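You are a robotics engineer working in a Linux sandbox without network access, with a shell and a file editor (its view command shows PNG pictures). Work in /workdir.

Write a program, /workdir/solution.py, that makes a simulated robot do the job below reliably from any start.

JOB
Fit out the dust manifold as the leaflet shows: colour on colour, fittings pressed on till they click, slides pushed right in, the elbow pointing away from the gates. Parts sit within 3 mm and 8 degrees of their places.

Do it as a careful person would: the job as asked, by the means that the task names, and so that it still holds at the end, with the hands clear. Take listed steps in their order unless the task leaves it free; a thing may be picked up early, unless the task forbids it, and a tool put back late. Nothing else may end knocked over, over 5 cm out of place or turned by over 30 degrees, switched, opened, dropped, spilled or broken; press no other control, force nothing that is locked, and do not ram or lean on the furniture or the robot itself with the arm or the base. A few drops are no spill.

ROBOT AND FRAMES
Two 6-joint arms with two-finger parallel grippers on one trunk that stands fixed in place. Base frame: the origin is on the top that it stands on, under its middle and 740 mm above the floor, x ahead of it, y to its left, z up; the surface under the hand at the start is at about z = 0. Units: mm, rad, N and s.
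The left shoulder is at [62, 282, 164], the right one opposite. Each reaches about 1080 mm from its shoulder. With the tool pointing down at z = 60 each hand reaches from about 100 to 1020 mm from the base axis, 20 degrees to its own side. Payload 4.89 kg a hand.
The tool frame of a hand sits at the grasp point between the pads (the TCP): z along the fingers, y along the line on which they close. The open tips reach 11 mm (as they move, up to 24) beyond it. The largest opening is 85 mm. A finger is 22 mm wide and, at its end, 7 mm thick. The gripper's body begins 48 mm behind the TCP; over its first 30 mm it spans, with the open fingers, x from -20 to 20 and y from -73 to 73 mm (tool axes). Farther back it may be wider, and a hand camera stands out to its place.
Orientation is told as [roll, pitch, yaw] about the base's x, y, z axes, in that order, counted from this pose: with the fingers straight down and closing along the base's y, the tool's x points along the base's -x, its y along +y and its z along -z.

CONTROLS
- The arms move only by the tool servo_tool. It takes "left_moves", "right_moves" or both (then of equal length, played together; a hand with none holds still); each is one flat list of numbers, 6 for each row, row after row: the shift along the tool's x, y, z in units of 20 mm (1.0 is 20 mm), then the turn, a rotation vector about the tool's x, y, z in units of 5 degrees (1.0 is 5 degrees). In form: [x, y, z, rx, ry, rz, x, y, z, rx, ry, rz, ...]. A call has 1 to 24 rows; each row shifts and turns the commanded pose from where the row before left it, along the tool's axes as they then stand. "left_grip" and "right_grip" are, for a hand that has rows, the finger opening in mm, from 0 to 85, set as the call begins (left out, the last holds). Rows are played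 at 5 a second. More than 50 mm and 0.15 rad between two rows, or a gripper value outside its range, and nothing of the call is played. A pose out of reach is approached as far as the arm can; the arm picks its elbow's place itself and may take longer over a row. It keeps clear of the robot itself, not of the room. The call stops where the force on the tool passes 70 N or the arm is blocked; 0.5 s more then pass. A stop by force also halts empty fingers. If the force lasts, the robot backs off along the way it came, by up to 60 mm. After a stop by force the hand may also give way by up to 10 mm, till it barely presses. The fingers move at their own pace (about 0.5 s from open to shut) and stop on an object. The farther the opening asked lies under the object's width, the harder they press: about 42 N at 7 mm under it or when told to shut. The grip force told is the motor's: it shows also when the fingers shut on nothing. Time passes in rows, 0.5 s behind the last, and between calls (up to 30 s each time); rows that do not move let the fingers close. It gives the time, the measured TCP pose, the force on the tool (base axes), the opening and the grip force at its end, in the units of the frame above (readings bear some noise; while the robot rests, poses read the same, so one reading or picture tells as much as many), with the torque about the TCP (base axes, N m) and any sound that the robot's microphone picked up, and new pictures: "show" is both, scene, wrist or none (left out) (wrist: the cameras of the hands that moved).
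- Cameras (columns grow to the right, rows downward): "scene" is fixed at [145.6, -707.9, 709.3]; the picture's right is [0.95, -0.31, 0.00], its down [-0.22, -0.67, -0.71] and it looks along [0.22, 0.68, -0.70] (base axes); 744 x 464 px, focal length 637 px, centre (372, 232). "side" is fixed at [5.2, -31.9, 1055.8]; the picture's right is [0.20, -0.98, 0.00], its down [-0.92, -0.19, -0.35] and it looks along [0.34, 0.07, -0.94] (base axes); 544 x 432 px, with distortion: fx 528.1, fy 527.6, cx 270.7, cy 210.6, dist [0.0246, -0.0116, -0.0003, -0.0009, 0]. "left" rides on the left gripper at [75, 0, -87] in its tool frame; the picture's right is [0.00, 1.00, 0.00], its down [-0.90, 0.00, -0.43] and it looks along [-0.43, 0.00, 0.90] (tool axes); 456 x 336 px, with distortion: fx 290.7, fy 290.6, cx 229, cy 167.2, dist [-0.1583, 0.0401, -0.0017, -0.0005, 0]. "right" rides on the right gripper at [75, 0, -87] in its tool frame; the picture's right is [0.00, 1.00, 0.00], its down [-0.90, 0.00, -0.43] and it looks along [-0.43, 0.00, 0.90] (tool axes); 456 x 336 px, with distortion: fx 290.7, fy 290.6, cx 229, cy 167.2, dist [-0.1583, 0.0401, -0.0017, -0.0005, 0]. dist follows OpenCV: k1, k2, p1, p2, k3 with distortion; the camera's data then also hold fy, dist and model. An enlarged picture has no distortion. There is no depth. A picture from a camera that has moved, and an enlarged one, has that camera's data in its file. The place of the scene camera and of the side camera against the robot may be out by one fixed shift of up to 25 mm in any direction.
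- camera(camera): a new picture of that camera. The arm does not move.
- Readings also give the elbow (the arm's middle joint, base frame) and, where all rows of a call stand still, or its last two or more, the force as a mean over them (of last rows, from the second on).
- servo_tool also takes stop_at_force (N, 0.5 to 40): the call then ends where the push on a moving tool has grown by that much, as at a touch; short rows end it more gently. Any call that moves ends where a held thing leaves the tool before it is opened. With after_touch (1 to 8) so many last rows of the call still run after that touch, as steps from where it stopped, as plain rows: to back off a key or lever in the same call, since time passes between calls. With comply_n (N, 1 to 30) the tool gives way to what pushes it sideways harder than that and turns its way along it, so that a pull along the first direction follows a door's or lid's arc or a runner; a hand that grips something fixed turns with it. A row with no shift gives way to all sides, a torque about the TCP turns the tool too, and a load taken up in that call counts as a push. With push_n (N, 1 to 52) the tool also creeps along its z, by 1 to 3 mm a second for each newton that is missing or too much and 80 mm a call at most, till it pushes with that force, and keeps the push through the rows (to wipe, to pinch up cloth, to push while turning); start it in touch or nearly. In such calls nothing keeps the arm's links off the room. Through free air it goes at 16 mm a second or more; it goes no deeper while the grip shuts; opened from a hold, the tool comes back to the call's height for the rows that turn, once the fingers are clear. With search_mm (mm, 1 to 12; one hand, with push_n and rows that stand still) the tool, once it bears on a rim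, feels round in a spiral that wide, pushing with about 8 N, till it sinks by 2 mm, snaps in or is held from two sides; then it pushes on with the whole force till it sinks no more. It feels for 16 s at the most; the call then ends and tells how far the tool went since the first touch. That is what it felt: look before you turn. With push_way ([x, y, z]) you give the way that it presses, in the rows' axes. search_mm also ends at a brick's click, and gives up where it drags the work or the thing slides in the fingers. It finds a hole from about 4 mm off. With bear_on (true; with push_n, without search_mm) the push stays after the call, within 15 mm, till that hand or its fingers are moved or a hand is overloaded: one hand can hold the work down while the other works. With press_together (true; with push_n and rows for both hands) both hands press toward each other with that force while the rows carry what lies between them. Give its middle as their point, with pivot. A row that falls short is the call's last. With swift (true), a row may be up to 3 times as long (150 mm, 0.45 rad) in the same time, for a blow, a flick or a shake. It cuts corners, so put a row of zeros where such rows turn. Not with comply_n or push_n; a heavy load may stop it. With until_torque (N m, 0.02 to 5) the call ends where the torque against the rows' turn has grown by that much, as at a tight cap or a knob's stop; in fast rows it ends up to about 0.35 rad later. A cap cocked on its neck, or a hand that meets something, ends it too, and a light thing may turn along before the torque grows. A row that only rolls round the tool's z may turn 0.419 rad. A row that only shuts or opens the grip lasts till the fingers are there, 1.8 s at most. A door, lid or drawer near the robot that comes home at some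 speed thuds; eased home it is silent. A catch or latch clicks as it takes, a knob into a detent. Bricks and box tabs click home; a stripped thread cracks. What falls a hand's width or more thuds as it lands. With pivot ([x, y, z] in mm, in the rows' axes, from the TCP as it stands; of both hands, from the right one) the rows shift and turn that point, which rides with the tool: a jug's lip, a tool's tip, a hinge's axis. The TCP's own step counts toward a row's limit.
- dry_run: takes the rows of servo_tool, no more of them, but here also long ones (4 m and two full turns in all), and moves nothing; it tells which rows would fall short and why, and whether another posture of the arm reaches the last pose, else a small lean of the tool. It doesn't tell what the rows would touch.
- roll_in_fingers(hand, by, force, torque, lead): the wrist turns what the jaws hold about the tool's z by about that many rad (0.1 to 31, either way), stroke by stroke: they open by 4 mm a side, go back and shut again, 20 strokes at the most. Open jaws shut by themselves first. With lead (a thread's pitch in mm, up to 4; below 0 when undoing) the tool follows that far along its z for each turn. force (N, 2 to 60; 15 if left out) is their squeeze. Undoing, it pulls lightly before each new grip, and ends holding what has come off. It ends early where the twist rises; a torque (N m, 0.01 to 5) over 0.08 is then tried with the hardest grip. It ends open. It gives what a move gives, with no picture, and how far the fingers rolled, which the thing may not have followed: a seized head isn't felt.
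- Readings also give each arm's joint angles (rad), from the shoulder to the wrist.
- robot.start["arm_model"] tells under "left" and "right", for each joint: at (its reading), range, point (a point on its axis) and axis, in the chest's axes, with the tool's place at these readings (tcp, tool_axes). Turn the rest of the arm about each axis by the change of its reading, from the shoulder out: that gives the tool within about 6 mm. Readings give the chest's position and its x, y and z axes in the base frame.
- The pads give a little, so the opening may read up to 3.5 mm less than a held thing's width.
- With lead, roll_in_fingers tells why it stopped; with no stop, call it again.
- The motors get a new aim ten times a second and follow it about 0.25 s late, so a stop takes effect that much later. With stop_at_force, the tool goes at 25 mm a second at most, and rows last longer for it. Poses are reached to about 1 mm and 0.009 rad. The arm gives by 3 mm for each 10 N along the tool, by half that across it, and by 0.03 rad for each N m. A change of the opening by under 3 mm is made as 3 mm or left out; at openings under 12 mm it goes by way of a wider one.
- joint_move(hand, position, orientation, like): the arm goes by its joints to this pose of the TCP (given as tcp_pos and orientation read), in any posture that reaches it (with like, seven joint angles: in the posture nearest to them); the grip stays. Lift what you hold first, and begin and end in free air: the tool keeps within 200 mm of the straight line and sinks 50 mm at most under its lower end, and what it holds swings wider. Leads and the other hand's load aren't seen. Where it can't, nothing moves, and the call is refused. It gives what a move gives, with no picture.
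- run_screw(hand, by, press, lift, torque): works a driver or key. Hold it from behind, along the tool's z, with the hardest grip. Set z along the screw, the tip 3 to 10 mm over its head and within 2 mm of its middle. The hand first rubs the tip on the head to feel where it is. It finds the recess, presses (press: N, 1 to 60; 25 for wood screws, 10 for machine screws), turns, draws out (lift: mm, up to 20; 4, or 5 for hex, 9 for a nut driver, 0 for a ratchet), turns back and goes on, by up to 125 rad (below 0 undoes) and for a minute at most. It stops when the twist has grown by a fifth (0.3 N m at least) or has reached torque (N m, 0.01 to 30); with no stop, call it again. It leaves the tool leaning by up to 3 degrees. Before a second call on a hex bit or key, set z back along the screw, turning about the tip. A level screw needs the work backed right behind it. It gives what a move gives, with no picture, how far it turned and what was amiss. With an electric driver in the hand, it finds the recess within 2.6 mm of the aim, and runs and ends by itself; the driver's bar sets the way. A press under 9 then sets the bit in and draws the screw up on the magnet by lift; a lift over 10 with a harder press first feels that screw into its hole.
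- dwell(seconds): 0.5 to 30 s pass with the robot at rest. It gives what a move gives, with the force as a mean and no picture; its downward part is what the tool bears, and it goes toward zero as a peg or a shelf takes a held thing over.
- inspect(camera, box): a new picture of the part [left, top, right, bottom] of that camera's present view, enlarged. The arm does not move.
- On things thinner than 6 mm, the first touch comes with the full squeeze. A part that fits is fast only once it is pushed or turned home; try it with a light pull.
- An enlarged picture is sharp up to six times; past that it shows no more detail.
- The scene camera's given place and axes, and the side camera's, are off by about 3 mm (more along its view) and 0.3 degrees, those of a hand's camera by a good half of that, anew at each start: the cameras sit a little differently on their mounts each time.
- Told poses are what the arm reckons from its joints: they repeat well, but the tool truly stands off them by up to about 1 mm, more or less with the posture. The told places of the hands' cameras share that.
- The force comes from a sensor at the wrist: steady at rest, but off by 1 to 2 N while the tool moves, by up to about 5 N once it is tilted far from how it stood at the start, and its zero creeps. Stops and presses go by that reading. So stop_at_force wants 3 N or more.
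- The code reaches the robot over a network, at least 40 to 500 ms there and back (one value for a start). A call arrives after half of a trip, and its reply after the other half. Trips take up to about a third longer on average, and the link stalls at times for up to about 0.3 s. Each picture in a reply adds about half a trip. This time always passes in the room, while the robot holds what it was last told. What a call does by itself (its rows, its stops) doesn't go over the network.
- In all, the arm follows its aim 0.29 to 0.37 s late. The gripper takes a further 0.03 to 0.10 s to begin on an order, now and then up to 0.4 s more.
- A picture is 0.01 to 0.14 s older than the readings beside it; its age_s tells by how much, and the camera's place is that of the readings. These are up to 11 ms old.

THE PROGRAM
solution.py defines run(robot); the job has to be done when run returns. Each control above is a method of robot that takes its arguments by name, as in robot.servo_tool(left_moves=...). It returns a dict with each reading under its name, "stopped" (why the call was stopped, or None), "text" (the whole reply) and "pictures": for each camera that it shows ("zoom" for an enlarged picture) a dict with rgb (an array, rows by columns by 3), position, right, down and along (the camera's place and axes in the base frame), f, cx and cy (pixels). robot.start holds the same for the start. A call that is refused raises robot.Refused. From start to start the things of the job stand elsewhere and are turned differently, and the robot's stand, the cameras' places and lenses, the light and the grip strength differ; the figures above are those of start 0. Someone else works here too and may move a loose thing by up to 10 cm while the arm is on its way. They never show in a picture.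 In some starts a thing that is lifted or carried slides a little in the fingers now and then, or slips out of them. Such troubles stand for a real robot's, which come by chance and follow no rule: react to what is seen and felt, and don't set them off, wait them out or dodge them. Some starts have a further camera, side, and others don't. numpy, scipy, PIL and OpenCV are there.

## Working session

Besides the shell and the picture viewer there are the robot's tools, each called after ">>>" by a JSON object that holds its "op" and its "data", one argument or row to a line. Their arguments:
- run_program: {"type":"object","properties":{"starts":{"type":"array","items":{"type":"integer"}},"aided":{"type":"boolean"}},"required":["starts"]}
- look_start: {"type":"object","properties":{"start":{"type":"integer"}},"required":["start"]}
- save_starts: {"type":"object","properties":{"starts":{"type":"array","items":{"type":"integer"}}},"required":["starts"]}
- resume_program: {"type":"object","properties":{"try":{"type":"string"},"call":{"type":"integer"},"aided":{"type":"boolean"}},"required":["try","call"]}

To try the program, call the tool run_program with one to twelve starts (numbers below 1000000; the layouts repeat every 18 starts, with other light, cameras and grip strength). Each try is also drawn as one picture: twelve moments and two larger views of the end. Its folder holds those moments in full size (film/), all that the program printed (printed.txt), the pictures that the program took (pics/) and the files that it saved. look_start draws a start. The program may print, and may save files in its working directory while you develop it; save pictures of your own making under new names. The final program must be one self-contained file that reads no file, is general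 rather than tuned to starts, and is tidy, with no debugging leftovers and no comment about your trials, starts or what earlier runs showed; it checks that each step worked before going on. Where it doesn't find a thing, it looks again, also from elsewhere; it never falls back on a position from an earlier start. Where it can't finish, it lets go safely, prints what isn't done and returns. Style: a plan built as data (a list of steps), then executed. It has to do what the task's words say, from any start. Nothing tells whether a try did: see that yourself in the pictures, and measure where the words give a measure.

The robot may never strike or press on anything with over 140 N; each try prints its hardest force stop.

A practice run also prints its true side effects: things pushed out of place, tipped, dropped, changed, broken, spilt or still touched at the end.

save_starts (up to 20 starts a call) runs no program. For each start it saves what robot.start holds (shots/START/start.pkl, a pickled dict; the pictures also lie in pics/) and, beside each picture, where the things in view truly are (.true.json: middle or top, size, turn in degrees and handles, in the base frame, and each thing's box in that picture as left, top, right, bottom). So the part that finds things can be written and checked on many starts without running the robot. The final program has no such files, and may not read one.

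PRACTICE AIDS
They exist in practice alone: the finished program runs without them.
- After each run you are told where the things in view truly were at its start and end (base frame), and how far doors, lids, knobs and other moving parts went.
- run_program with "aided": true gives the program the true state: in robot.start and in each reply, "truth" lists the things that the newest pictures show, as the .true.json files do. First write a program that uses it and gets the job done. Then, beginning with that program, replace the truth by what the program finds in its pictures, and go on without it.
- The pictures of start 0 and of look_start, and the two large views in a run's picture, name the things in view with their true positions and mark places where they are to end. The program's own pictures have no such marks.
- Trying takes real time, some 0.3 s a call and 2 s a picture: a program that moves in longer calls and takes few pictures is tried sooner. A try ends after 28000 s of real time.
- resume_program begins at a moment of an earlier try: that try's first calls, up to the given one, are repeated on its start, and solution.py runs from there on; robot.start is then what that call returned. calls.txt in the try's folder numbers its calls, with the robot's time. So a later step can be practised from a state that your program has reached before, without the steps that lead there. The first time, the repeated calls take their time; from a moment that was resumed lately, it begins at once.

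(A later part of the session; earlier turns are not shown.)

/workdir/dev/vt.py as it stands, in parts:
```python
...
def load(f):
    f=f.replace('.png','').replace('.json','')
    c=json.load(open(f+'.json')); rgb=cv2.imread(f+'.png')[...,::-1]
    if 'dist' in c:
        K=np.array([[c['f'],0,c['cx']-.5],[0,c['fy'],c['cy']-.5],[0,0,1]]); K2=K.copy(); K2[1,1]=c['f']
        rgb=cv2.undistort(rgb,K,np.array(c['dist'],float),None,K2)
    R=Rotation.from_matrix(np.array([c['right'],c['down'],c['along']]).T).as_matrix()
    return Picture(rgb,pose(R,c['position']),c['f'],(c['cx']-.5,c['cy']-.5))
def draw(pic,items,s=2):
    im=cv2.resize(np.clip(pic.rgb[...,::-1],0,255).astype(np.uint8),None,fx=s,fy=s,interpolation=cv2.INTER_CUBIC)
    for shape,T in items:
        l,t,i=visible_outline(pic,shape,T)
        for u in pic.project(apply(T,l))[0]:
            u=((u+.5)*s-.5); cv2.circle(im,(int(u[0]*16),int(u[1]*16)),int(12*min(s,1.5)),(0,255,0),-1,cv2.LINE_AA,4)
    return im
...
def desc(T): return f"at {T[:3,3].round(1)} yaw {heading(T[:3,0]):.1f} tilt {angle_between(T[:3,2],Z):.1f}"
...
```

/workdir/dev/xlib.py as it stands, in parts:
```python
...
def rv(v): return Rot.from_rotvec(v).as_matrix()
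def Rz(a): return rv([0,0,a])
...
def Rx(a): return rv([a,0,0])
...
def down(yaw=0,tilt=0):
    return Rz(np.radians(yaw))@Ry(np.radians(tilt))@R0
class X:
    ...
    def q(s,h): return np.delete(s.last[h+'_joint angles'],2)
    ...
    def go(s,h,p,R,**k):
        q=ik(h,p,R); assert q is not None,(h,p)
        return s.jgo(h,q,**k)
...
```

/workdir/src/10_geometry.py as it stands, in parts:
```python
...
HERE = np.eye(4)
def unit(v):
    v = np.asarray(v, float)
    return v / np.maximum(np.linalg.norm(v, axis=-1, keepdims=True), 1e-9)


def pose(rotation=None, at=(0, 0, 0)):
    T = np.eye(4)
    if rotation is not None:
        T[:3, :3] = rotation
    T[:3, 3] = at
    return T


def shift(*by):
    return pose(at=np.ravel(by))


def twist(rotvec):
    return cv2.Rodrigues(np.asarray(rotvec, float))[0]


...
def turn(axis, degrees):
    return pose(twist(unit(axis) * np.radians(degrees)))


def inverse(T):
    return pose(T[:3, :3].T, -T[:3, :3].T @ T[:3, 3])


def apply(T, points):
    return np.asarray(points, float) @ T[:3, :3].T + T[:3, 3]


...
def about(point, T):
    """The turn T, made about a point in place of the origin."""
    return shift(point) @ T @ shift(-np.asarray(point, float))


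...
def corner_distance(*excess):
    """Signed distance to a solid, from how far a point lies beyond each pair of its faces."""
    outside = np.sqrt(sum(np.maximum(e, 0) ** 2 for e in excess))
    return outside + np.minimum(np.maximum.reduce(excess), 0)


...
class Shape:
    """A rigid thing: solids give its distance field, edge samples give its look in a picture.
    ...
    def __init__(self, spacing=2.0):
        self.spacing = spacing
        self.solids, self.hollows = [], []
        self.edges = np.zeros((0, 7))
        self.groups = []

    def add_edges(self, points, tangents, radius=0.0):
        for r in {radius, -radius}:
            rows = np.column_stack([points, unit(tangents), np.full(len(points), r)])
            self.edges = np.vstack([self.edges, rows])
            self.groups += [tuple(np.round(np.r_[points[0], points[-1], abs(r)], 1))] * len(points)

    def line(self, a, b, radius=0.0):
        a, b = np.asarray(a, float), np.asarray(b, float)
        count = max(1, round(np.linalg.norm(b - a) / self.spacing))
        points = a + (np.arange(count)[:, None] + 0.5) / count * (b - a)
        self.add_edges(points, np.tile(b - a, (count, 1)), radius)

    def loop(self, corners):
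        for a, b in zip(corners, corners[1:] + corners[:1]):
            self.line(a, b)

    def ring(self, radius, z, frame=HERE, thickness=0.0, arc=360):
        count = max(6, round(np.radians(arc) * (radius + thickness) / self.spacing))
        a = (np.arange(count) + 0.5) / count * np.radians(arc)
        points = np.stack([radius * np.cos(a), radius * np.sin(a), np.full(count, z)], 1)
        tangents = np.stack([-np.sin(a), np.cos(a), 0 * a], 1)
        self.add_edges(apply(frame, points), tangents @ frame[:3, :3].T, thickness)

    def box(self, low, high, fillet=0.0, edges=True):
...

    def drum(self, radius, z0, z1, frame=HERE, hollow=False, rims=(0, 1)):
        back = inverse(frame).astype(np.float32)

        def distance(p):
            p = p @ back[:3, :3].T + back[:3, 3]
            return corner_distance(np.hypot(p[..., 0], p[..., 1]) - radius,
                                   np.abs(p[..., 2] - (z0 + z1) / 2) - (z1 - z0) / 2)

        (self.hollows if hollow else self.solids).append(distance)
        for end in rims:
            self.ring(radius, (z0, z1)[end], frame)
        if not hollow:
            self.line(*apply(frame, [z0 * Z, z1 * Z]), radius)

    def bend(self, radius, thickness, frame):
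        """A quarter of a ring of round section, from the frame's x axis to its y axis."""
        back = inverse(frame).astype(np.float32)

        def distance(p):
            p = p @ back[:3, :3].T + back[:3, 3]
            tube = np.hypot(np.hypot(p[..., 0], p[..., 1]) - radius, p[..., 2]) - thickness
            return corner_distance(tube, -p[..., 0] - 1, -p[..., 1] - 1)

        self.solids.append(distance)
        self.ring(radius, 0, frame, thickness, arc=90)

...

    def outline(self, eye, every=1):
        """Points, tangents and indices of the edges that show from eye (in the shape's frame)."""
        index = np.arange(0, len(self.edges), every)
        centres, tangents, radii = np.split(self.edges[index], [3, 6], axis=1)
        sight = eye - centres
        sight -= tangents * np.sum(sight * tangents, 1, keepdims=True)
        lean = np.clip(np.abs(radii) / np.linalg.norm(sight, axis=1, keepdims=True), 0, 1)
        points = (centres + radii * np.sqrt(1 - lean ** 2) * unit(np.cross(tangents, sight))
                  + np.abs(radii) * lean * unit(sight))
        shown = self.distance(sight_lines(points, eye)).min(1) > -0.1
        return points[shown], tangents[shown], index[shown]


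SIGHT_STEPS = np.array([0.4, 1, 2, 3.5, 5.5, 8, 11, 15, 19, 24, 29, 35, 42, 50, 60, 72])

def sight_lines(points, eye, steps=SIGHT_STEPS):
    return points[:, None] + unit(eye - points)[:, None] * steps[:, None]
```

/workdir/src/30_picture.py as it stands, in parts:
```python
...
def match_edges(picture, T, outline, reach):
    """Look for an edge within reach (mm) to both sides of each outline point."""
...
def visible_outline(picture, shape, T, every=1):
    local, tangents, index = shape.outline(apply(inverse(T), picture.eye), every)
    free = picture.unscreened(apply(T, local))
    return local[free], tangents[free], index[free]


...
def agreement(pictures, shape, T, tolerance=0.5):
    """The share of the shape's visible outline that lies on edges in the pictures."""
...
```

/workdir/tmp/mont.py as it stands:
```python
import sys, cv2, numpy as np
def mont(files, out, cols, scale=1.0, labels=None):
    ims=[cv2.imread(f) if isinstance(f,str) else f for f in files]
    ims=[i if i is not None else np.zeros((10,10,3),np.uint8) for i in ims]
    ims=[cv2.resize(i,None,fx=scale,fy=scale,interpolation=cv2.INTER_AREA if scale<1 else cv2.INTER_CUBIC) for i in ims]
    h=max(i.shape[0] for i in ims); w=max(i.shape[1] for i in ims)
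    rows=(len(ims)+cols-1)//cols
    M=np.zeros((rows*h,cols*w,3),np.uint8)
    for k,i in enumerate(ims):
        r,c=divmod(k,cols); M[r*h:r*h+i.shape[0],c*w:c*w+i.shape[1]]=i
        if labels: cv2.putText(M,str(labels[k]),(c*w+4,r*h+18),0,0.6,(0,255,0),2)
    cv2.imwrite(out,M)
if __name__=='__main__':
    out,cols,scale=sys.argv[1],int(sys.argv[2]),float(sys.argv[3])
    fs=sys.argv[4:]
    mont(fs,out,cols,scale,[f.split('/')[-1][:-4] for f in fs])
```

View /workdir/tmp/a.png

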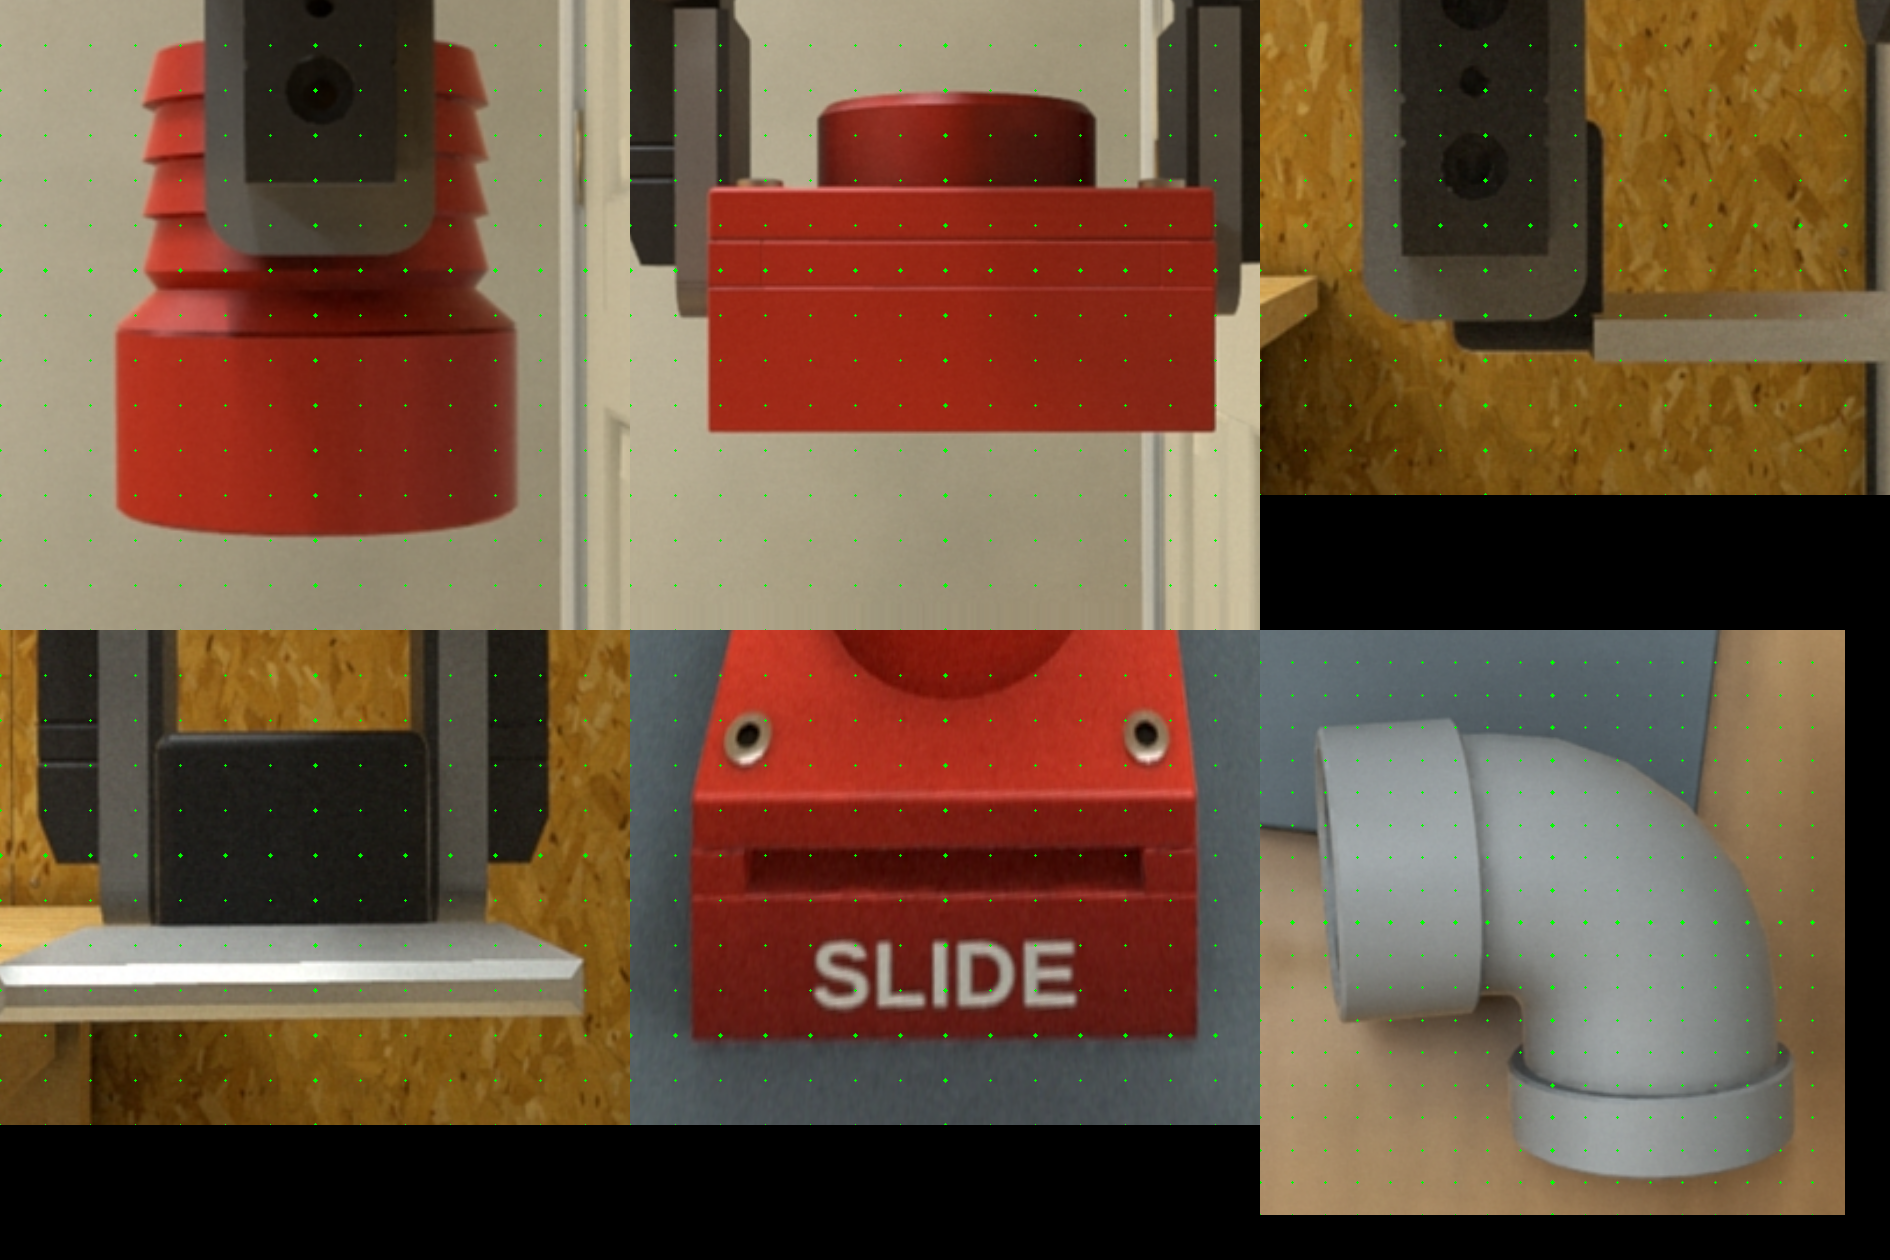

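```bash
cd /workdir; python3 - <<'E'
s=open('src/10_geometry.py').read()
a=s.index('    def drum('); b=s.index('    def bend(')
s=s[:a]+'''    def lathe(self, profile, frame=HERE, hollow=False, plain=()):
        """A round solid or bore along z, from (radius, z) pairs; plain pairs show no edge."""
        back = inverse(frame).astype(np.float32)
        radii, heights = np.array(profile, float).T
        middle, half = (heights[-1] + heights[0]) / 2, (heights[-1] - heights[0]) / 2 + 0.3 * hollow
        rising = heights + 1e-3 * np.arange(len(heights))

        def distance(p):
            p = p @ back[:3, :3].T + back[:3, 3]
            return corner_distance(np.hypot(p[..., 0], p[..., 1]) - np.interp(p[..., 2], rising, radii),
                                   np.abs(p[..., 2] - middle) - half)

        (self.hollows if hollow else self.solids).append(distance)
        for k, (radius, z) in enumerate(profile):
            if k not in plain:
                self.ring(radius, z, frame)
            if k and not hollow and radius == radii[k - 1]:
                self.line(*apply(frame, [heights[k - 1] * Z, z * Z]), radius)

'''+s[b:]
s=s.replace("            self.groups += [tuple(np.round(np.r_[points[0], points[-1], abs(r)], 1))] * len(points)\n","").replace("        self.groups = []\n","")
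s=s.replace("for r in {radius, -radius}:","for r in (radius, -radius) if radius else (0,):")
a=s.index('    def outline(')
s=s[:a]+'''    def edge_points(self, eye, index):
        centres, tangents, radii = np.split(self.edges[index], [3, 6], axis=1)
        sight = eye - centres
        sight -= tangents * np.sum(sight * tangents, 1, keepdims=True)
        lean = np.clip(np.abs(radii) / np.linalg.norm(sight, axis=1, keepdims=True), 0, 1)
        return (centres + radii * np.sqrt(1 - lean ** 2) * unit(np.cross(tangents, sight))
                + np.abs(radii) * lean * unit(sight))

    def outline(self, eye, every=1):
        """Points, tangents and indices of the edges that show from eye (in the shape's frame)."""
        index = np.arange(0, len(self.edges), every)
        points = self.edge_points(eye, index)
        shown = self.distance(sight_lines(points, eye)).min(1) > -0.1
        return points[shown], self.edges[index[shown], 3:6], index[shown]


'''+s[s.index('SIGHT_STEPS = '):]
open('src/10_geometry.py','w').write(s)
E
cat > dev/m4.py <<'E'
from vt import *
import sys
def spig(s,at,p):
    f=shift(at)
    s.lathe([(p['ro'],0),(p['ro'],p['zc']),(p['rt'],12)],f)
    s.lathe([(p['ri'],p['zf']),(p['ri'],12)],f,hollow=True)
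SP=dict(ro=18,zc=10.5,rt=16.6,ri=15,zf=0.8)
def base(p):
    s=Shape(3.0); s.box((-150,-85,-62),(150,85,0))
    for x in (-p['px'],0,p['px']):
        spig(s,(x,p['y0'],0),p); spig(s,(x,p['y1'],0),p); s.box((x-p['bw'],p['b0'],0),(x+p['bw'],p['b1'],p['bh']))
    return s
def gate(p):
    s=Shape(1.5); s.box((-28,-28,0),(28,28,p['h'])); spig(s,(0,0,p['h']),p)
    for x,y in itertools.product((-p['rx'],p['rx']),repeat=2): s.ring(p['rr'],p['h']+p['rz'],shift(x,y,0)); s.ring(p['r2'],p['h']+p['rz2'],shift(x,y,0))
    s.loop([(-p['w'],-28,p['z0']),(p['w'],-28,p['z0']),(p['w'],-28,p['z1']),(-p['w'],-28,p['z1'])])
    s.lathe([(p['rs'],0),(p['rs'],14)],hollow=True,plain=(1,))
    return s
def cuff(p):
    s=Shape(1.5); pr=[(22,0),(22,p['zs']),(p['rn'],p['zn']),(p['rb'],p['zb'])]
    for k in (1,2,3): pr+=[(p['rt'],p['zb']+k*(50-p['zb'])/4),(p['rb'],p['zb']+k*(50-p['zb'])/4)]
    pr+=[(p['rt'],50)]
    s.lathe(pr,plain=(4,6,8)); s.lathe([(p['rs'],0),(p['rs'],19),(p['ri'],23),(p['ri'],50)],hollow=True,plain=(1,2))
    return s
def cap(p):
    s=Shape(1.5); s.lathe([(22,0),(22,18-p['f']),(22-p['f']*.29,18-p['f']*.29),(22-p['f'],18)],plain=(1,2,3)); s.ring(22-p['f'],18-p['f'],thickness=p['f'])
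    return s
def elbow(p):
    s=Shape(1.5); O=shift(0,0,p['H'])@turn(X,-90)
    s.lathe([(22,0),(22,p['zs'])]); s.bend(p['R'],p['r'],pose(np.array([-Y,Z,-X]).T,(0,p['R'],p['H']-p['R'])))
    s.lathe([(p['ro'],p['y0']),(p['ro'],p['y1'])],O); s.lathe([(p['r'],p['R']),(p['r'],p['y0'])],O,plain=(0,1))
    s.lathe([(p['rs'],0),(p['rs'],14)],hollow=True,plain=(1,)); s.lathe([(p['ri'],30),(p['ri'],p['y1'])],O,hollow=True,plain=(0,))
    return s
def slide(p):
    s=Shape(1.5); s.box((-p['w'],p['y0'],0),(p['w'],p['y1'],p['h']),fillet=p['f'])
    s.box((-21.5,0,0),(21.5,p['L'],p['t']))
    s.loop([(-p['wt'],p['Lt'],p['c']),(p['wt'],p['Lt'],p['c']),(p['wt'],p['Lt'],p['t']-p['c']),(-p['wt'],p['Lt'],p['t']-p['c'])])
    return s
P=lambda r,n:load(glob.glob(f'/workdir/runs/00{r}_start1/pics/{n:03d}*.png')[0])
def bundle(make,p,views,fixed=()):
    pics=[v[0] for v in views]; Ts=[fit([v[0]],make(p),v[1],COARSE) for v in views]
    keys=[k for k in p if k not in fixed]; p0=dict(p)
    for reach in (2,2,1.5,1.5,1,1,1,.7,.7,.7,.5,.5,.5):
        s=make(p); ds=[make({**p,k:p[k]+1e-4}) for k in keys]
        rows=[];rs=[];ws=[]
        for i,(pic,T) in enumerate(zip(pics,Ts)):
            m=match_edges(pic,T,visible_outline(pic,s,T),reach); eye=apply(inverse(T),pic.eye)
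            J=np.zeros((len(m.points),6*len(pics)+len(keys)))
            J[:,6*i:6*i+6]=np.hstack([m.normals,np.cross(m.points-T[:3,3],m.normals)])
            for j,d in enumerate(ds):
                if len(d.edges)==len(s.edges): J[:,6*len(pics)+j]=np.sum((apply(T,d.edge_points(eye,m.index))-m.points)*m.normals,1)/1e-4
            rows.append(J);rs.append(m.offsets);ws.append(m.strengths/(1+(m.offsets/(.5*reach))**2)**2)
        J,r,w=np.vstack(rows),np.concatenate(rs),np.concatenate(ws)
        H=J.T@(J*w[:,None])+np.eye(J.shape[1])*.05; d=np.linalg.solve(H,J.T@(w*r))
        for i in range(len(pics)): Ts[i]=shift(d[6*i:6*i+3])@about(Ts[i][:3,3],pose(twist(d[6*i+3:6*i+6])))@Ts[i]
        for j,k in enumerate(keys): p[k]+=d[6*len(pics)+j]
    sd=np.sqrt(np.diag(np.linalg.inv(H)))[6*len(pics):]*.2
    print(make.__name__,', '.join(f'{k} {p[k]:.2f}({e:.2f})' for k,e in zip(keys,sd)))
    for pic,T in zip(pics,Ts): print('   ',desc(T),round(agreement([pic],make(p),T),2))
    return [draw(pic,[(make(p),T)],1) for pic,T in zip(pics,Ts)]
ims=[]
B=shift(262.5,-15,62)@turn(Z,-86.3)@shift(0,-3,0)
ims+=bundle(base,dict(SP,px=90,y0=-36.5,y1=48.5,bw=23,b0=-7,b1=0,bh=6),[(P(4,n),B) for n in (26,27,30,31)])[2:]
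G=shift(283,223.6,10)@turn(Z,-94)
ims+=bundle(gate,dict(SP,h=27,rx=23,rr=2.5,rz=.3,r2=1.1,rz2=.8,w=22,z0=16,z1=21,rs=18.4),[(P(4,n),G) for n in (6,9,11,15,18)]+[(P(6,56),about((300,100,200),turn(X,-51.6))@shift(301.5,100,180.5)@turn(Z,-180))])[::5]
ims+=bundle(cuff,dict(zs=20,rn=16.5,zn=24,rb=18.8,zb=26,rt=17,rs=18.4,ri=15),[(P(4,n),shift(370,342,10)) for n in (20,23)]+[(P(6,85),shift(300,100,173.5)),(P(6,89),shift(300,100,173.5))])[:3]
ims+=bundle(cap,dict(f=1.5),[(P(4,n),shift(263,-339,9)) for n in (36,40)])[1:]
S=shift(342,-258,18)@turn(Z,-97)
ims+=bundle(slide,dict(w=14,y0=-14,y1=1.5,h=24,f=1.5,L=51,t=4,wt=20.5,Lt=53,c=1),[(P(4,n),S) for n in (35,39,43)]+[(P(6,120),shift(312,-100,186)@turn(Z,-90))])
best=None
ep=dict(H=46,zs=20,R=24,r=19.5,ro=22,y0=30,y1=42,rs=18.4,ri=17)
p=P(4,46); es=elbow(ep)
for a in (-10,0,10):
  for b in (-25,-12,0,12,25):
    for c in (0,15,-15):
        E=shift(358,-406,27)@turn(X,b)@turn(Y,c)@turn(Z,a)@pose(np.array([-Z*-1,-Y,X]).T)@shift(0,-10,-34)
        T=fit([p,P(4,49)],es,E,(8,6,4,3,2,1.5),every=3); sc=agreement([p,P(4,49)],es,T,1)
        if best is None or sc>best[0]: best=sc,T
print(best[0],best[1].round(2))
ims+=bundle(elbow,ep,[(P(4,n),best[1]) for n in (46,49,53,56,58)])[:4]
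mont(ims,'/workdir/tmp/a.png',4)
E
cd dev; time python3 m4.py
```

```text
base ro 17.90(0.01), zc 9.99(0.05), rt 16.86(0.02), ri 14.64(0.01), zf 0.37(0.05), px 90.15(0.02), y0 -35.88(0.03), y1 48.29(0.03), bw 23.82(0.05), b0 -6.84(0.03), b1 0.38(0.03), bh 5.03(0.06)
    at [258.7 -15.4  64.3] yaw -86.3 tilt 0.2 0.65
    at [258.8 -15.3  64.7] yaw -86.3 tilt 0.6 0.74
    at [256.9 -14.9  64. ] yaw -86.4 tilt 0.2 0.64
    at [256.2 -14.8  65.2] yaw -86.4 tilt 0.8 0.72
gate ro 17.95(0.02), zc 10.42(0.04), rt 16.81(0.02), ri 15.01(0.01), zf 0.41(0.04), h 26.90(0.04), rx 22.88(0.02), rr 2.02(0.03), rz 0.24(0.04), r2 1.10(0.02), rz2 1.20(0.04), w 21.92(0.11), z0 16.38(0.07), z1 21.05(0.07), rs 18.37(0.03)
    at [282.5 223.7  10.2] yaw -94.0 tilt 0.2 0.83
    at [284.1 222.4   9.9] yaw -93.8 tilt 0.1 0.81
    at [286.1 223.5  10. ] yaw -93.9 tilt 0.3 0.85
    at [284.4 225.7  10.3] yaw -94.0 tilt 0.3 0.84
    at [283.7 223.6  11.8] yaw -93.8 tilt 0.3 0.93
    at [301.6  85.7 187.7] yaw -179.7 tilt 51.5 0.96
cuff zs 19.39(0.03), rn 16.77(0.12), zn 24.07(0.04), rb 18.96(0.03), zb 26.12(0.04), rt 17.49(0.04), rs 17.95(0.11), ri 14.82(0.04)
    at [370.5 341.5   9.6] yaw 0.0 tilt 0.7 0.77
    at [371.6 336.6  11.3] yaw 1.0 tilt 11.0 0.52
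    at [300.2 100.  174. ] yaw -0.1 tilt 0.5 0.6
    at [301.4 100.3 173.9] yaw -1.2 tilt 0.4 0.74
cap f 0.02(0.01)
    at [ 262.6 -339.8    8. ] yaw 0.8 tilt 2.8 0.85
    at [ 262.7 -339.4    8.5] yaw 0.3 tilt 2.2 0.83
slide w 13.75(0.06), y0 -13.60(0.06), y1 1.52(0.05), h 23.93(0.12), f 2.06(0.17), L 51.03(0.07), t 4.07(0.04), wt 18.91(0.44), Lt 53.05(0.07), c 2.03(0.08)
    at [ 341.7 -257.5   21.6] yaw -97.1 tilt 0.1 0.97
    at [ 342.2 -260.6   20.3] yaw -97.1 tilt 0.1 0.92
    at [ 341.  -254.1   20.8] yaw -96.9 tilt 0.2 0.86
    at [310.5 -96.  185.6] yaw -89.5 tilt 3.5 0.66
0.6590733221080497 [[ 0.0000e+00  6.0000e-02  1.0000e+00  3.2559e+02]
 [-2.7000e-01 -9.6000e-01  6.0000e-02 -3.9903e+02]
 [ 9.6000e-01 -2.7000e-01  1.0000e-02  3.0540e+01]
 [ 0.0000e+00  0.0000e+00  0.0000e+00  1.0000e+00]]
elbow H 47.17(0.06), zs 19.36(0.03), R 24.45(0.08), r 19.60(0.02), ro 21.89(0.03), y0 31.57(0.05), y1 43.52(0.05), rs 18.48(0.11), ri 18.31(0.07)
    at [ 324.6 -399.    32.3] yaw -75.3 tilt 92.5 0.69
    at [ 324.1 -400.6   34.4] yaw -65.7 tilt 94.9 0.69
    at [ 326.1 -398.5   35.2] yaw -53.3 tilt 97.2 0.78
    at [ 324.  -398.8   34.1] yaw -67.9 tilt 94.0 0.72
    at [ 322.9 -396.4   34.8] yaw -63.3 tilt 95.0 0.67
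real	0m9.711s
user	0m12.869s
sys	0m0.266s
```

View /workdir/tmp/a.png

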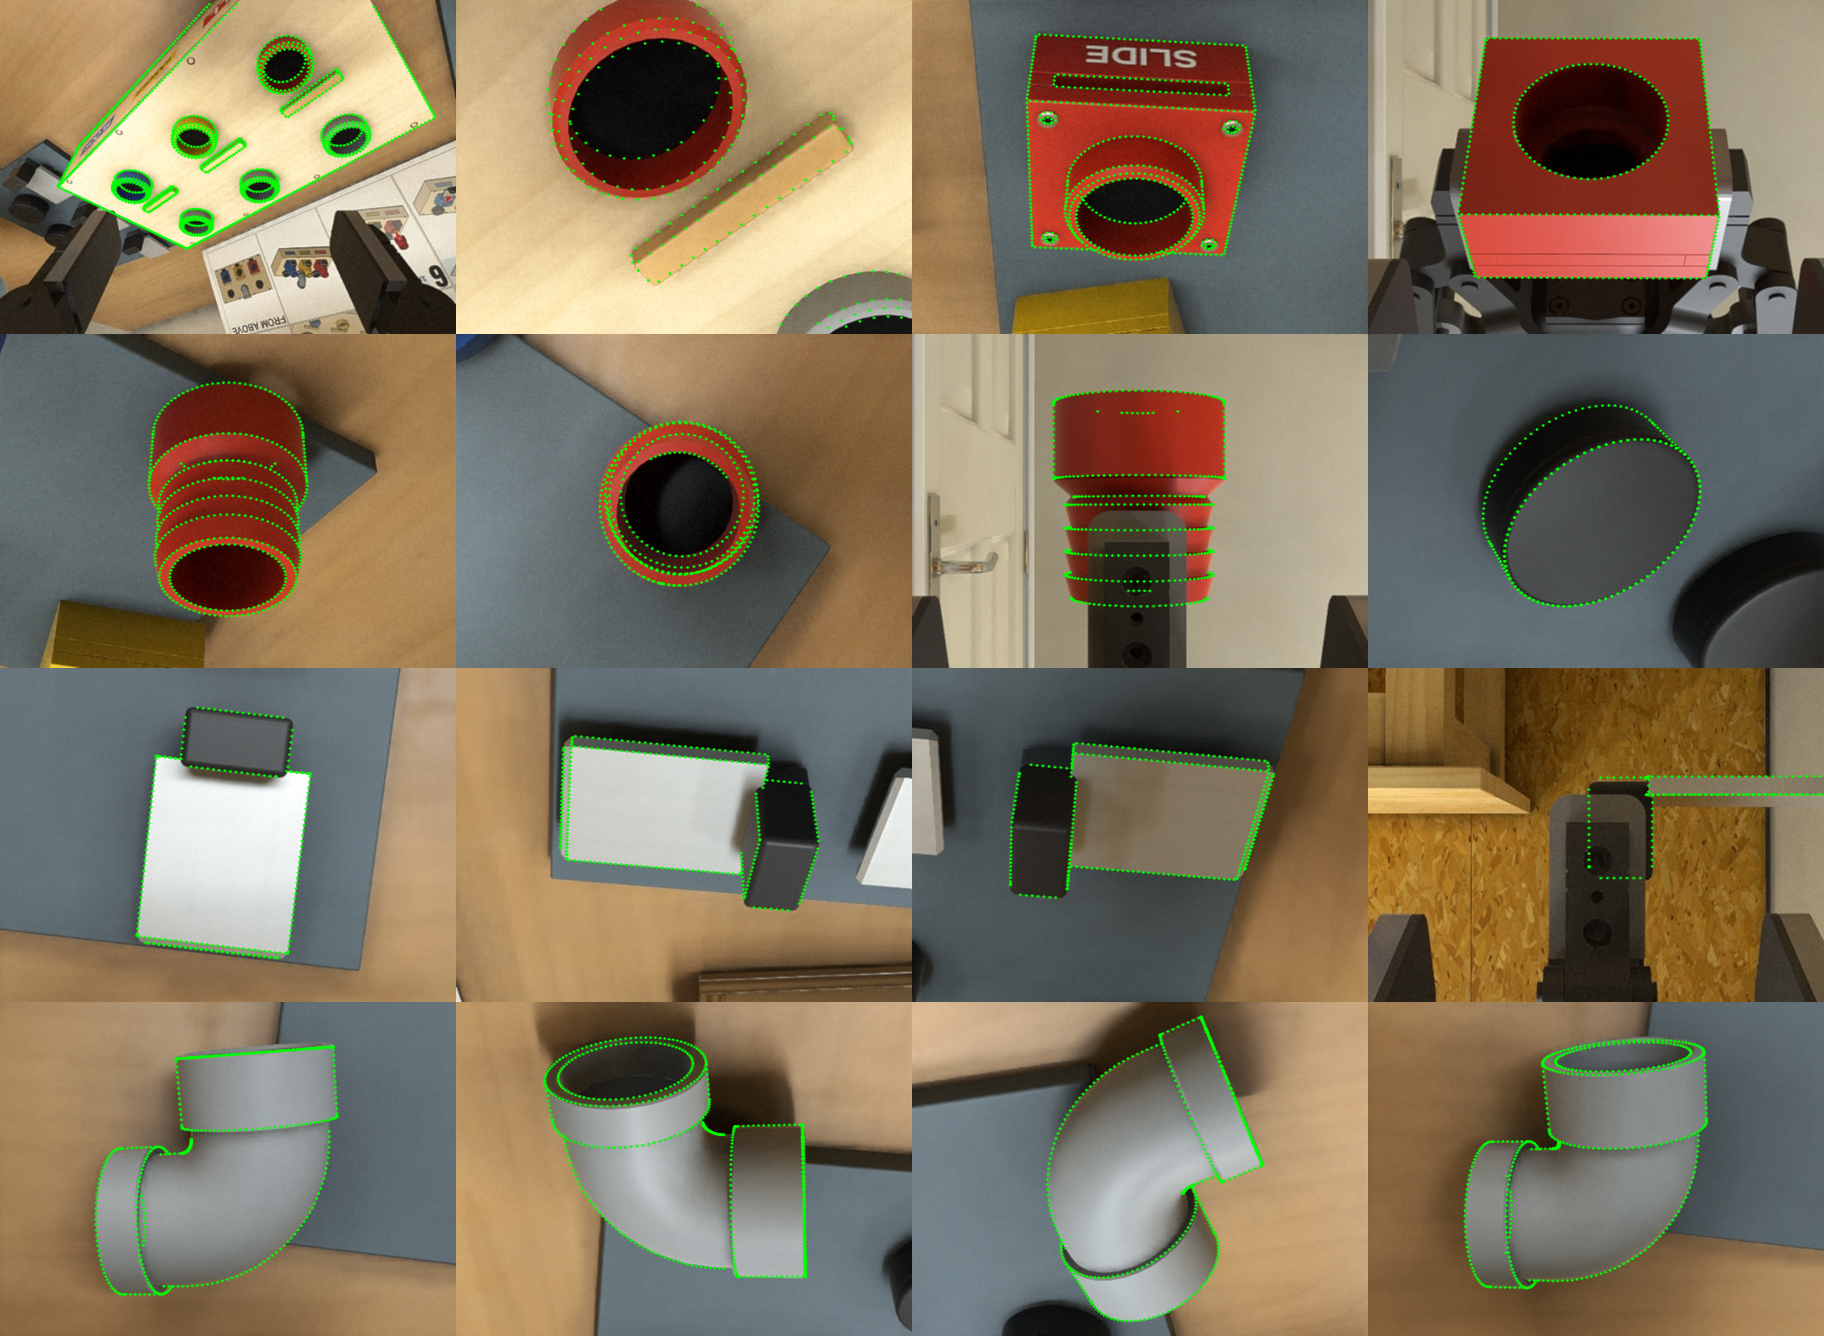

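```bash
cd /workdir
cat > src/50_arm.py <<'E'


# ======================================================================================
# The robot's body: kinematics, and balls that stand for its links
# ======================================================================================

TOOL_DOWN = pose(np.diag([-1.0, 1.0, -1.0]))
OTHER = {"left": "right", "right": "left"}


def spin(axis, angles):
    """Rotation matrices about one of the three axes, one for each angle (rad)."""
    i, j = (axis + 1) % 3, (axis + 2) % 3
    R = np.tile(np.eye(3), (len(angles), 1, 1))
    R[:, i, i] = R[:, j, j] = np.cos(angles)
    R[:, j, i] = np.sin(angles)
    R[:, i, j] = -R[:, j, i]
    return R


def tip_depth(gap):
    """How far the finger tips reach beyond the TCP at an opening."""
    return float(np.interp(gap, [0, 26, 44, 60, 72, 85], [24.8, 24.3, 22.5, 19.5, 16, 11]))


def gripper_balls(gap):
    """The gripper as rows of x, y, z, radius in the tool frame, the finger pads first."""
    tip, half = tip_depth(gap), gap / 2
    pads, links = [], []
    for s in (-1, 1):
        pads += [(x, s * (half + 3.3), tip - 3.3, 3.3) for x in (-6.5, 0, 6.5)]
        pads += [(x, s * (half + 6.5), tip - back, 6.5) for x in (-4.5, 4.5) for back in (12, 20, 28, 36)]
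        for x, t in itertools.product((-1, 1), np.linspace(0, 1, 4)):
            links.append((x * (8 + 5 * t), s * ((half + 7) * (1 - t) + 13 * t), (tip - 45) * (1 - t) - 82 * t, 6.5))
            links.append((x * 8, s * ((half + 25) * (1 - t) + 63 * t), tip - 53 - 46 * t, 8))
    body = [(0, y, -69, 20) for y in (-20, 0, 20)] + [(0, 0, z, 39) for z in (-105, -135)]
    camera_and_plug = [(83, 0, -100, 21), (55, 0, -113, 12), (-44, 0, -96, 17), (-44, 0, -112, 17)]
    return np.array(pads + links + body + camera_and_plug, float)


PAD_BALLS = 22


class Arm:
    """One arm. The right one is the left one's mirror image, so both are worked out as a left one."""

    # base, shoulder, upper arm, elbow, forearm, and the three links of the wrist
    RADII = np.array([66, 62, 52, 58, 42, 44, 44, 42])
    BALLS = (3, 4, 9, 4, 10, 5, 4, 4)

    def __init__(self, model, chest):
        kept = [0, 1, 3, 4, 5, 6]
        points, axes = np.array(model["point"])[kept] + chest, np.array(model["axis"])[kept]
        self.mirror = np.array([1, np.sign(points[0, 1]), 1])
        self.origin = points[0] * self.mirror
        self.upper, self.fore = (np.linalg.norm(np.cross(points[k + 1] - points[k], axes[1])) for k in (1, 2))
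        self.offset = abs((points[4] - points[0]) @ axes[1])
        self.wrist = np.linalg.norm(points[5] - points[4])
        self.tool = np.linalg.norm(np.array(model["tcp"]) + chest - points[5])
        self.low, self.high = np.array(model["range"])[kept].T + [[0.11], [-0.11]]
        self.low[2], self.low[4], self.high[4] = 0.4, 0.35, np.pi - 0.35   # off the singular postures

    def chain(self, Q):
        """Tool poses (n, 4, 4) and the ends of the links' axes (n, 8, 2, 3) for joint angles (n, 6)."""
        Q = np.atleast_2d(Q)
        pan = spin(2, -Q[:, 0])
        side = -pan[:, :, 1]
        upper, fore = ((pan @ spin(1, a))[:, :, 2] for a in (Q[:, 1], Q[:, 1] + Q[:, 2]))
        bent = pan @ spin(1, Q[:, 1] + Q[:, 2] - Q[:, 3])
        R = bent @ spin(0, Q[:, 4] - np.pi / 2) @ spin(2, Q[:, 5]) @ TOOL_DOWN[:3, :3]
        shoulder = np.tile(self.origin, (len(Q), 1))
        elbow = shoulder + self.upper * upper
        first = elbow + self.fore * fore
        second = first + self.offset * side
        third = second + self.wrist * bent[:, :, 0]
        links = np.array([(shoulder * [1, 1, 0], shoulder + 15 * Z),
                          (shoulder + 38 * side, shoulder + 158 * side),
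                          (shoulder + 138 * side, elbow + 138 * side),
                          (elbow + 20 * side, elbow + 150 * side),
                          (elbow + 7 * side, first + 7 * side),
                          (first - 13 * side, second),
                          (second - 12 * bent[:, :, 0], third + 10 * bent[:, :, 0]),
                          (third - 20 * R[:, :, 2], third + 80 * R[:, :, 2])])
        T = np.tile(HERE, (len(Q), 1, 1))
        T[:, :3, :3] = R * np.outer(self.mirror, self.mirror)
        T[:, :3, 3] = (third + self.tool * R[:, :, 2]) * self.mirror
        return T, links.transpose(2, 0, 1, 3) * self.mirror

    def solve(self, T):
        """Joint angles (n, 6) for tool poses; rows of nan where the arm does not get there."""
        T = np.reshape(T, (-1, 4, 4))
        R = T[:, :3, :3] * np.outer(self.mirror, self.mirror)
        w = T[:, :3, 3] * self.mirror - self.tool * R[:, :, 2] - self.origin
        radius = np.hypot(w[:, 0], w[:, 1])
        pan = np.arctan2(w[:, 1], w[:, 0]) + np.arcsin(np.minimum(self.offset / radius, 1))
        N = spin(2, -pan) @ R @ TOOL_DOWN[:3, :3]
        bent, lean = np.arctan2(N[:, 0, 2], N[:, 2, 2]), -np.arcsin(np.clip(N[:, 1, 2], -1, 1))
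        rest = spin(0, -lean) @ spin(1, -bent) @ N
        out = w[:, 0] * np.cos(pan) + w[:, 1] * np.sin(pan) - self.wrist * np.cos(bent)
        up = w[:, 2] + self.wrist * np.sin(bent)
        cosine = (out ** 2 + up ** 2 - self.upper ** 2 - self.fore ** 2) / (2 * self.upper * self.fore)
        elbow = np.arccos(np.clip(cosine, -1, 1))
        lift = np.arctan2(out, up) - np.arctan2(self.fore * np.sin(elbow), self.upper + self.fore * np.cos(elbow))
        Q = np.stack([-pan, lift, elbow, lift + elbow - bent, lean + np.pi / 2,
                      np.arctan2(rest[:, 1, 0], rest[:, 0, 0])], 1)
        Q[np.any((Q < self.low) | (Q > self.high), 1) | (radius < self.offset + 25)] = np.nan
        return Q

    def link_balls(self, links):
        """Centres (n, k, 3) and radii (k) of balls along the links, and the link that each is on."""
        link = np.repeat(np.arange(8), self.BALLS)
        share = np.concatenate([np.linspace(0, 1, n) for n in self.BALLS])[:, None]
        return links[:, link, 0] * (1 - share) + links[:, link, 1] * share, self.RADII[link], link


def placed(T, balls):
    """Centres (n, k, 3) of balls given in a frame, for n poses of that frame."""
    return balls[:, :3] @ T[:, :3, :3].transpose(0, 2, 1) + T[:, None, :3, 3]
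E
cat > dev/e4.py <<'E'
import sys,pickle
def run(robot):
    sys.stdout=open('log.txt','w',buffering=1)
    x=X_(robot); rng=np.random.default_rng(int(robot.start['pictures']['left']['rgb'].sum())); out=[]
    x.line('left',[380,300,245]); x.line('right',[380,-300,245])
    def probe(h,p2,R2,tag):
        rows=x.rows([x.pose(h),(np.array(p2,float),R2)])
        p,R=x.pose(h); w=Rot.from_matrix(R.T@R2).as_rotvec()
        P=[(p+(np.array(p2)-p)*t,R@rv(w*t)) for t in np.linspace(0,1,25)]
        r=robot.dry_run(**{h+'_moves':[float(v) for r in x.rows(P) for v in r]})
        out.append((tag,h,P,x.q('left'),x.q('right'),x.last['left_finger_gap'],x.last['right_finger_gap'],r['text']))
        if len(out)<4: print(r)
    for k in range(70):
        a=rng.uniform(-1.6,0.6); rr=rng.uniform(130,200)
        probe('left',[60+rr*np.cos(a),420+rr*np.sin(a),rng.uniform(30,200)],Rz(rng.uniform(0,6.3))@down(0,rng.choice([0,20,35]))@Rz(rng.uniform(0,6.3)) if k%2 else down(rng.uniform(-150,150)),'self')
    for k in range(30):
        probe('left',[rng.uniform(-20,60),rng.uniform(-30,100),rng.uniform(40,250)],down(rng.uniform(-170,100)),'pole')
    x.go('right',[200,-700,280],down(-90))
    for k in range(30):
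        a=rng.uniform(0.2,2); rr=rng.uniform(60,120)
        probe('left',[60+rr*np.cos(a),-420+rr*np.sin(a),rng.uniform(30,60)],down(rng.uniform(-170,70)),'other')
    C=np.array([300,0,200.])
    for flip in (0,180):
        G=Rx(np.radians(45))@down(90 if flip==0 else -90)
        x.go('right',C-G[:,2]*16.5,G,grip=44)
        for yaw in (0,170,90):
            Rr=Rx(np.radians(-45))@down(yaw)
            x.go('left',C-Rr[:,2]*130,Rr,grip=60)
            probe('left',C+Rr[:,2]*0,Rr,f'hand{flip},{yaw}')
            print(out[-1][0],out[-1][-1])
        x.go('left',[380,300,245],down(0))
    pickle.dump(out,open('probes.pkl','wb'))
X_=X
E
cat dev/xlib.py dev/e4.py > solution.py
```

```text
(no output)
```

>>> {"op": "run_program", "data": {
  "starts": [1]
}}

```text
start 1: the program ran to its end; ended at 83 s after 149 calls; force stops 0; side effects: none; picture: runs/007_start1/film.png
truly, at the start (base frame, mm): manifold base middle [261.0, -15.0, 37.0], turned -86.0 degrees; gate slide middle [186.0, -238.0, 29.0], turned -97.0 degrees; gate slide middle [274.0, -249.0, 29.0], turned -97.0 degrees; gate slide middle [361.0, -260.0, 29.0], turned -97.0 degrees; red blast gate middle [285.0, 225.0, 29.0], turned -94.0 degrees; red hose cuff middle [371.0, 342.0, 34.0], turned 79.0 degrees; yellow blast gate middle [394.0, 215.0, 29.0], turned 102.0 degrees; yellow hose cuff middle [107.0, 285.0, 25.0], turned 20.0 degrees; blue blast gate middle [163.0, 212.0, 29.0], turned 41.0 degrees; blue hose cuff middle [279.0, 359.0, 34.0], turned -13.0 degrees; outlet elbow middle [358.0, -406.0, 27.0], turned -62.0 degrees; blanking cap middle [200.0, -306.0, 18.0], turned -108.0 degrees; blanking cap middle [263.0, -339.0, 18.0], turned -97.0 degrees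; leaflet middle [542.0, -13.0, 133.0], turned -90.0 degrees; slide board middle [269.0, -294.0, 9.0], turned -97.0 degrees; gate board middle [288.0, 270.0, 5.0], turned -94.0 degrees
truly, at the end (base frame, mm): manifold base middle [261.0, -15.0, 37.0], turned -86.0 degrees; gate slide middle [186.0, -238.0, 29.0], turned -97.0 degrees; gate slide middle [274.0, -249.0, 29.0], turned -97.0 degrees; gate slide middle [361.0, -260.0, 29.0], turned -97.0 degrees; red blast gate middle [285.0, 225.0, 29.0], turned -94.0 degrees; red hose cuff middle [371.0, 342.0, 34.0], turned 79.0 degrees; yellow blast gate middle [394.0, 215.0, 29.0], turned 102.0 degrees; yellow hose cuff middle [107.0, 285.0, 25.0], turned 20.0 degrees; blue blast gate middle [163.0, 212.0, 29.0], turned 41.0 degrees; blue hose cuff middle [279.0, 359.0, 34.0], turned -13.0 degrees; outlet elbow middle [358.0, -406.0, 27.0], turned -62.0 degrees; blanking cap middle [200.0, -306.0, 18.0], turned -108.0 degrees; blanking cap middle [263.0, -339.0, 18.0], turned -97.0 degrees; gate board middle [288.0, 270.0, 5.0], turned -94.0 degrees; leaflet middle [542.0, -13.0, 133.0], turned -90.0 degrees; slide board middle [269.0, -294.0, 9.0], turned -97.0 degrees
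```

```bash
cd /workdir; d=$(ls -d runs/* | tail -1); echo $d; cut -c1-600 $d/log.txt
```

```text
runs/007_start1
{'stopped': None, 'text': 'every row is in reach', 'every row is in reach': '', 'pictures': {}}
{'stopped': None, 'text': 'every row is in reach', 'every row is in reach': '', 'pictures': {}}
{'stopped': None, 'text': "left hand would fall short: row 21, 22, 23, 24 (row 21: the arm would meet the robot's body; short by 7.0 mm and 0.035 rad; no clear posture reaches the last pose from here; it does with the tool turned by [0.227, 0.122, 0.0] rad about the base axes)", 'left hand would fall short': "row 21, 22, 23, 24 (row 21: the arm would meet the robot's body; short by 7.0 mm and 0.035 rad; no clear posture reaches the last pose from here; it does with the tool turned by [0.227, 0.122, 0.0] rad about the base axes)", 'pictures': {}}
hand0,0 every row is in reach
hand0,170 left hand would fall short: row 2, 4, 6, 8, 10, 12, 14, 16, 18, 20, 22, 24 (row 2: joint 6 at its end (1 is at the shoulder); short by 7.0 mm and 0.0 rad; another posture of the arm reaches the last pose)
hand0,90 every row is in reach
hand180,0 every row is in reach
hand180,170 left hand would fall short: row 1, 3, 5, 7, 9, 11, 13, 15, 17, 19, 21, 23 (row 1: joint 6 at its end (1 is at the shoulder); short by 7.0 mm and 0.0 rad; another posture of the arm reaches the last pose)
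hand180,90 every row is in reach
```

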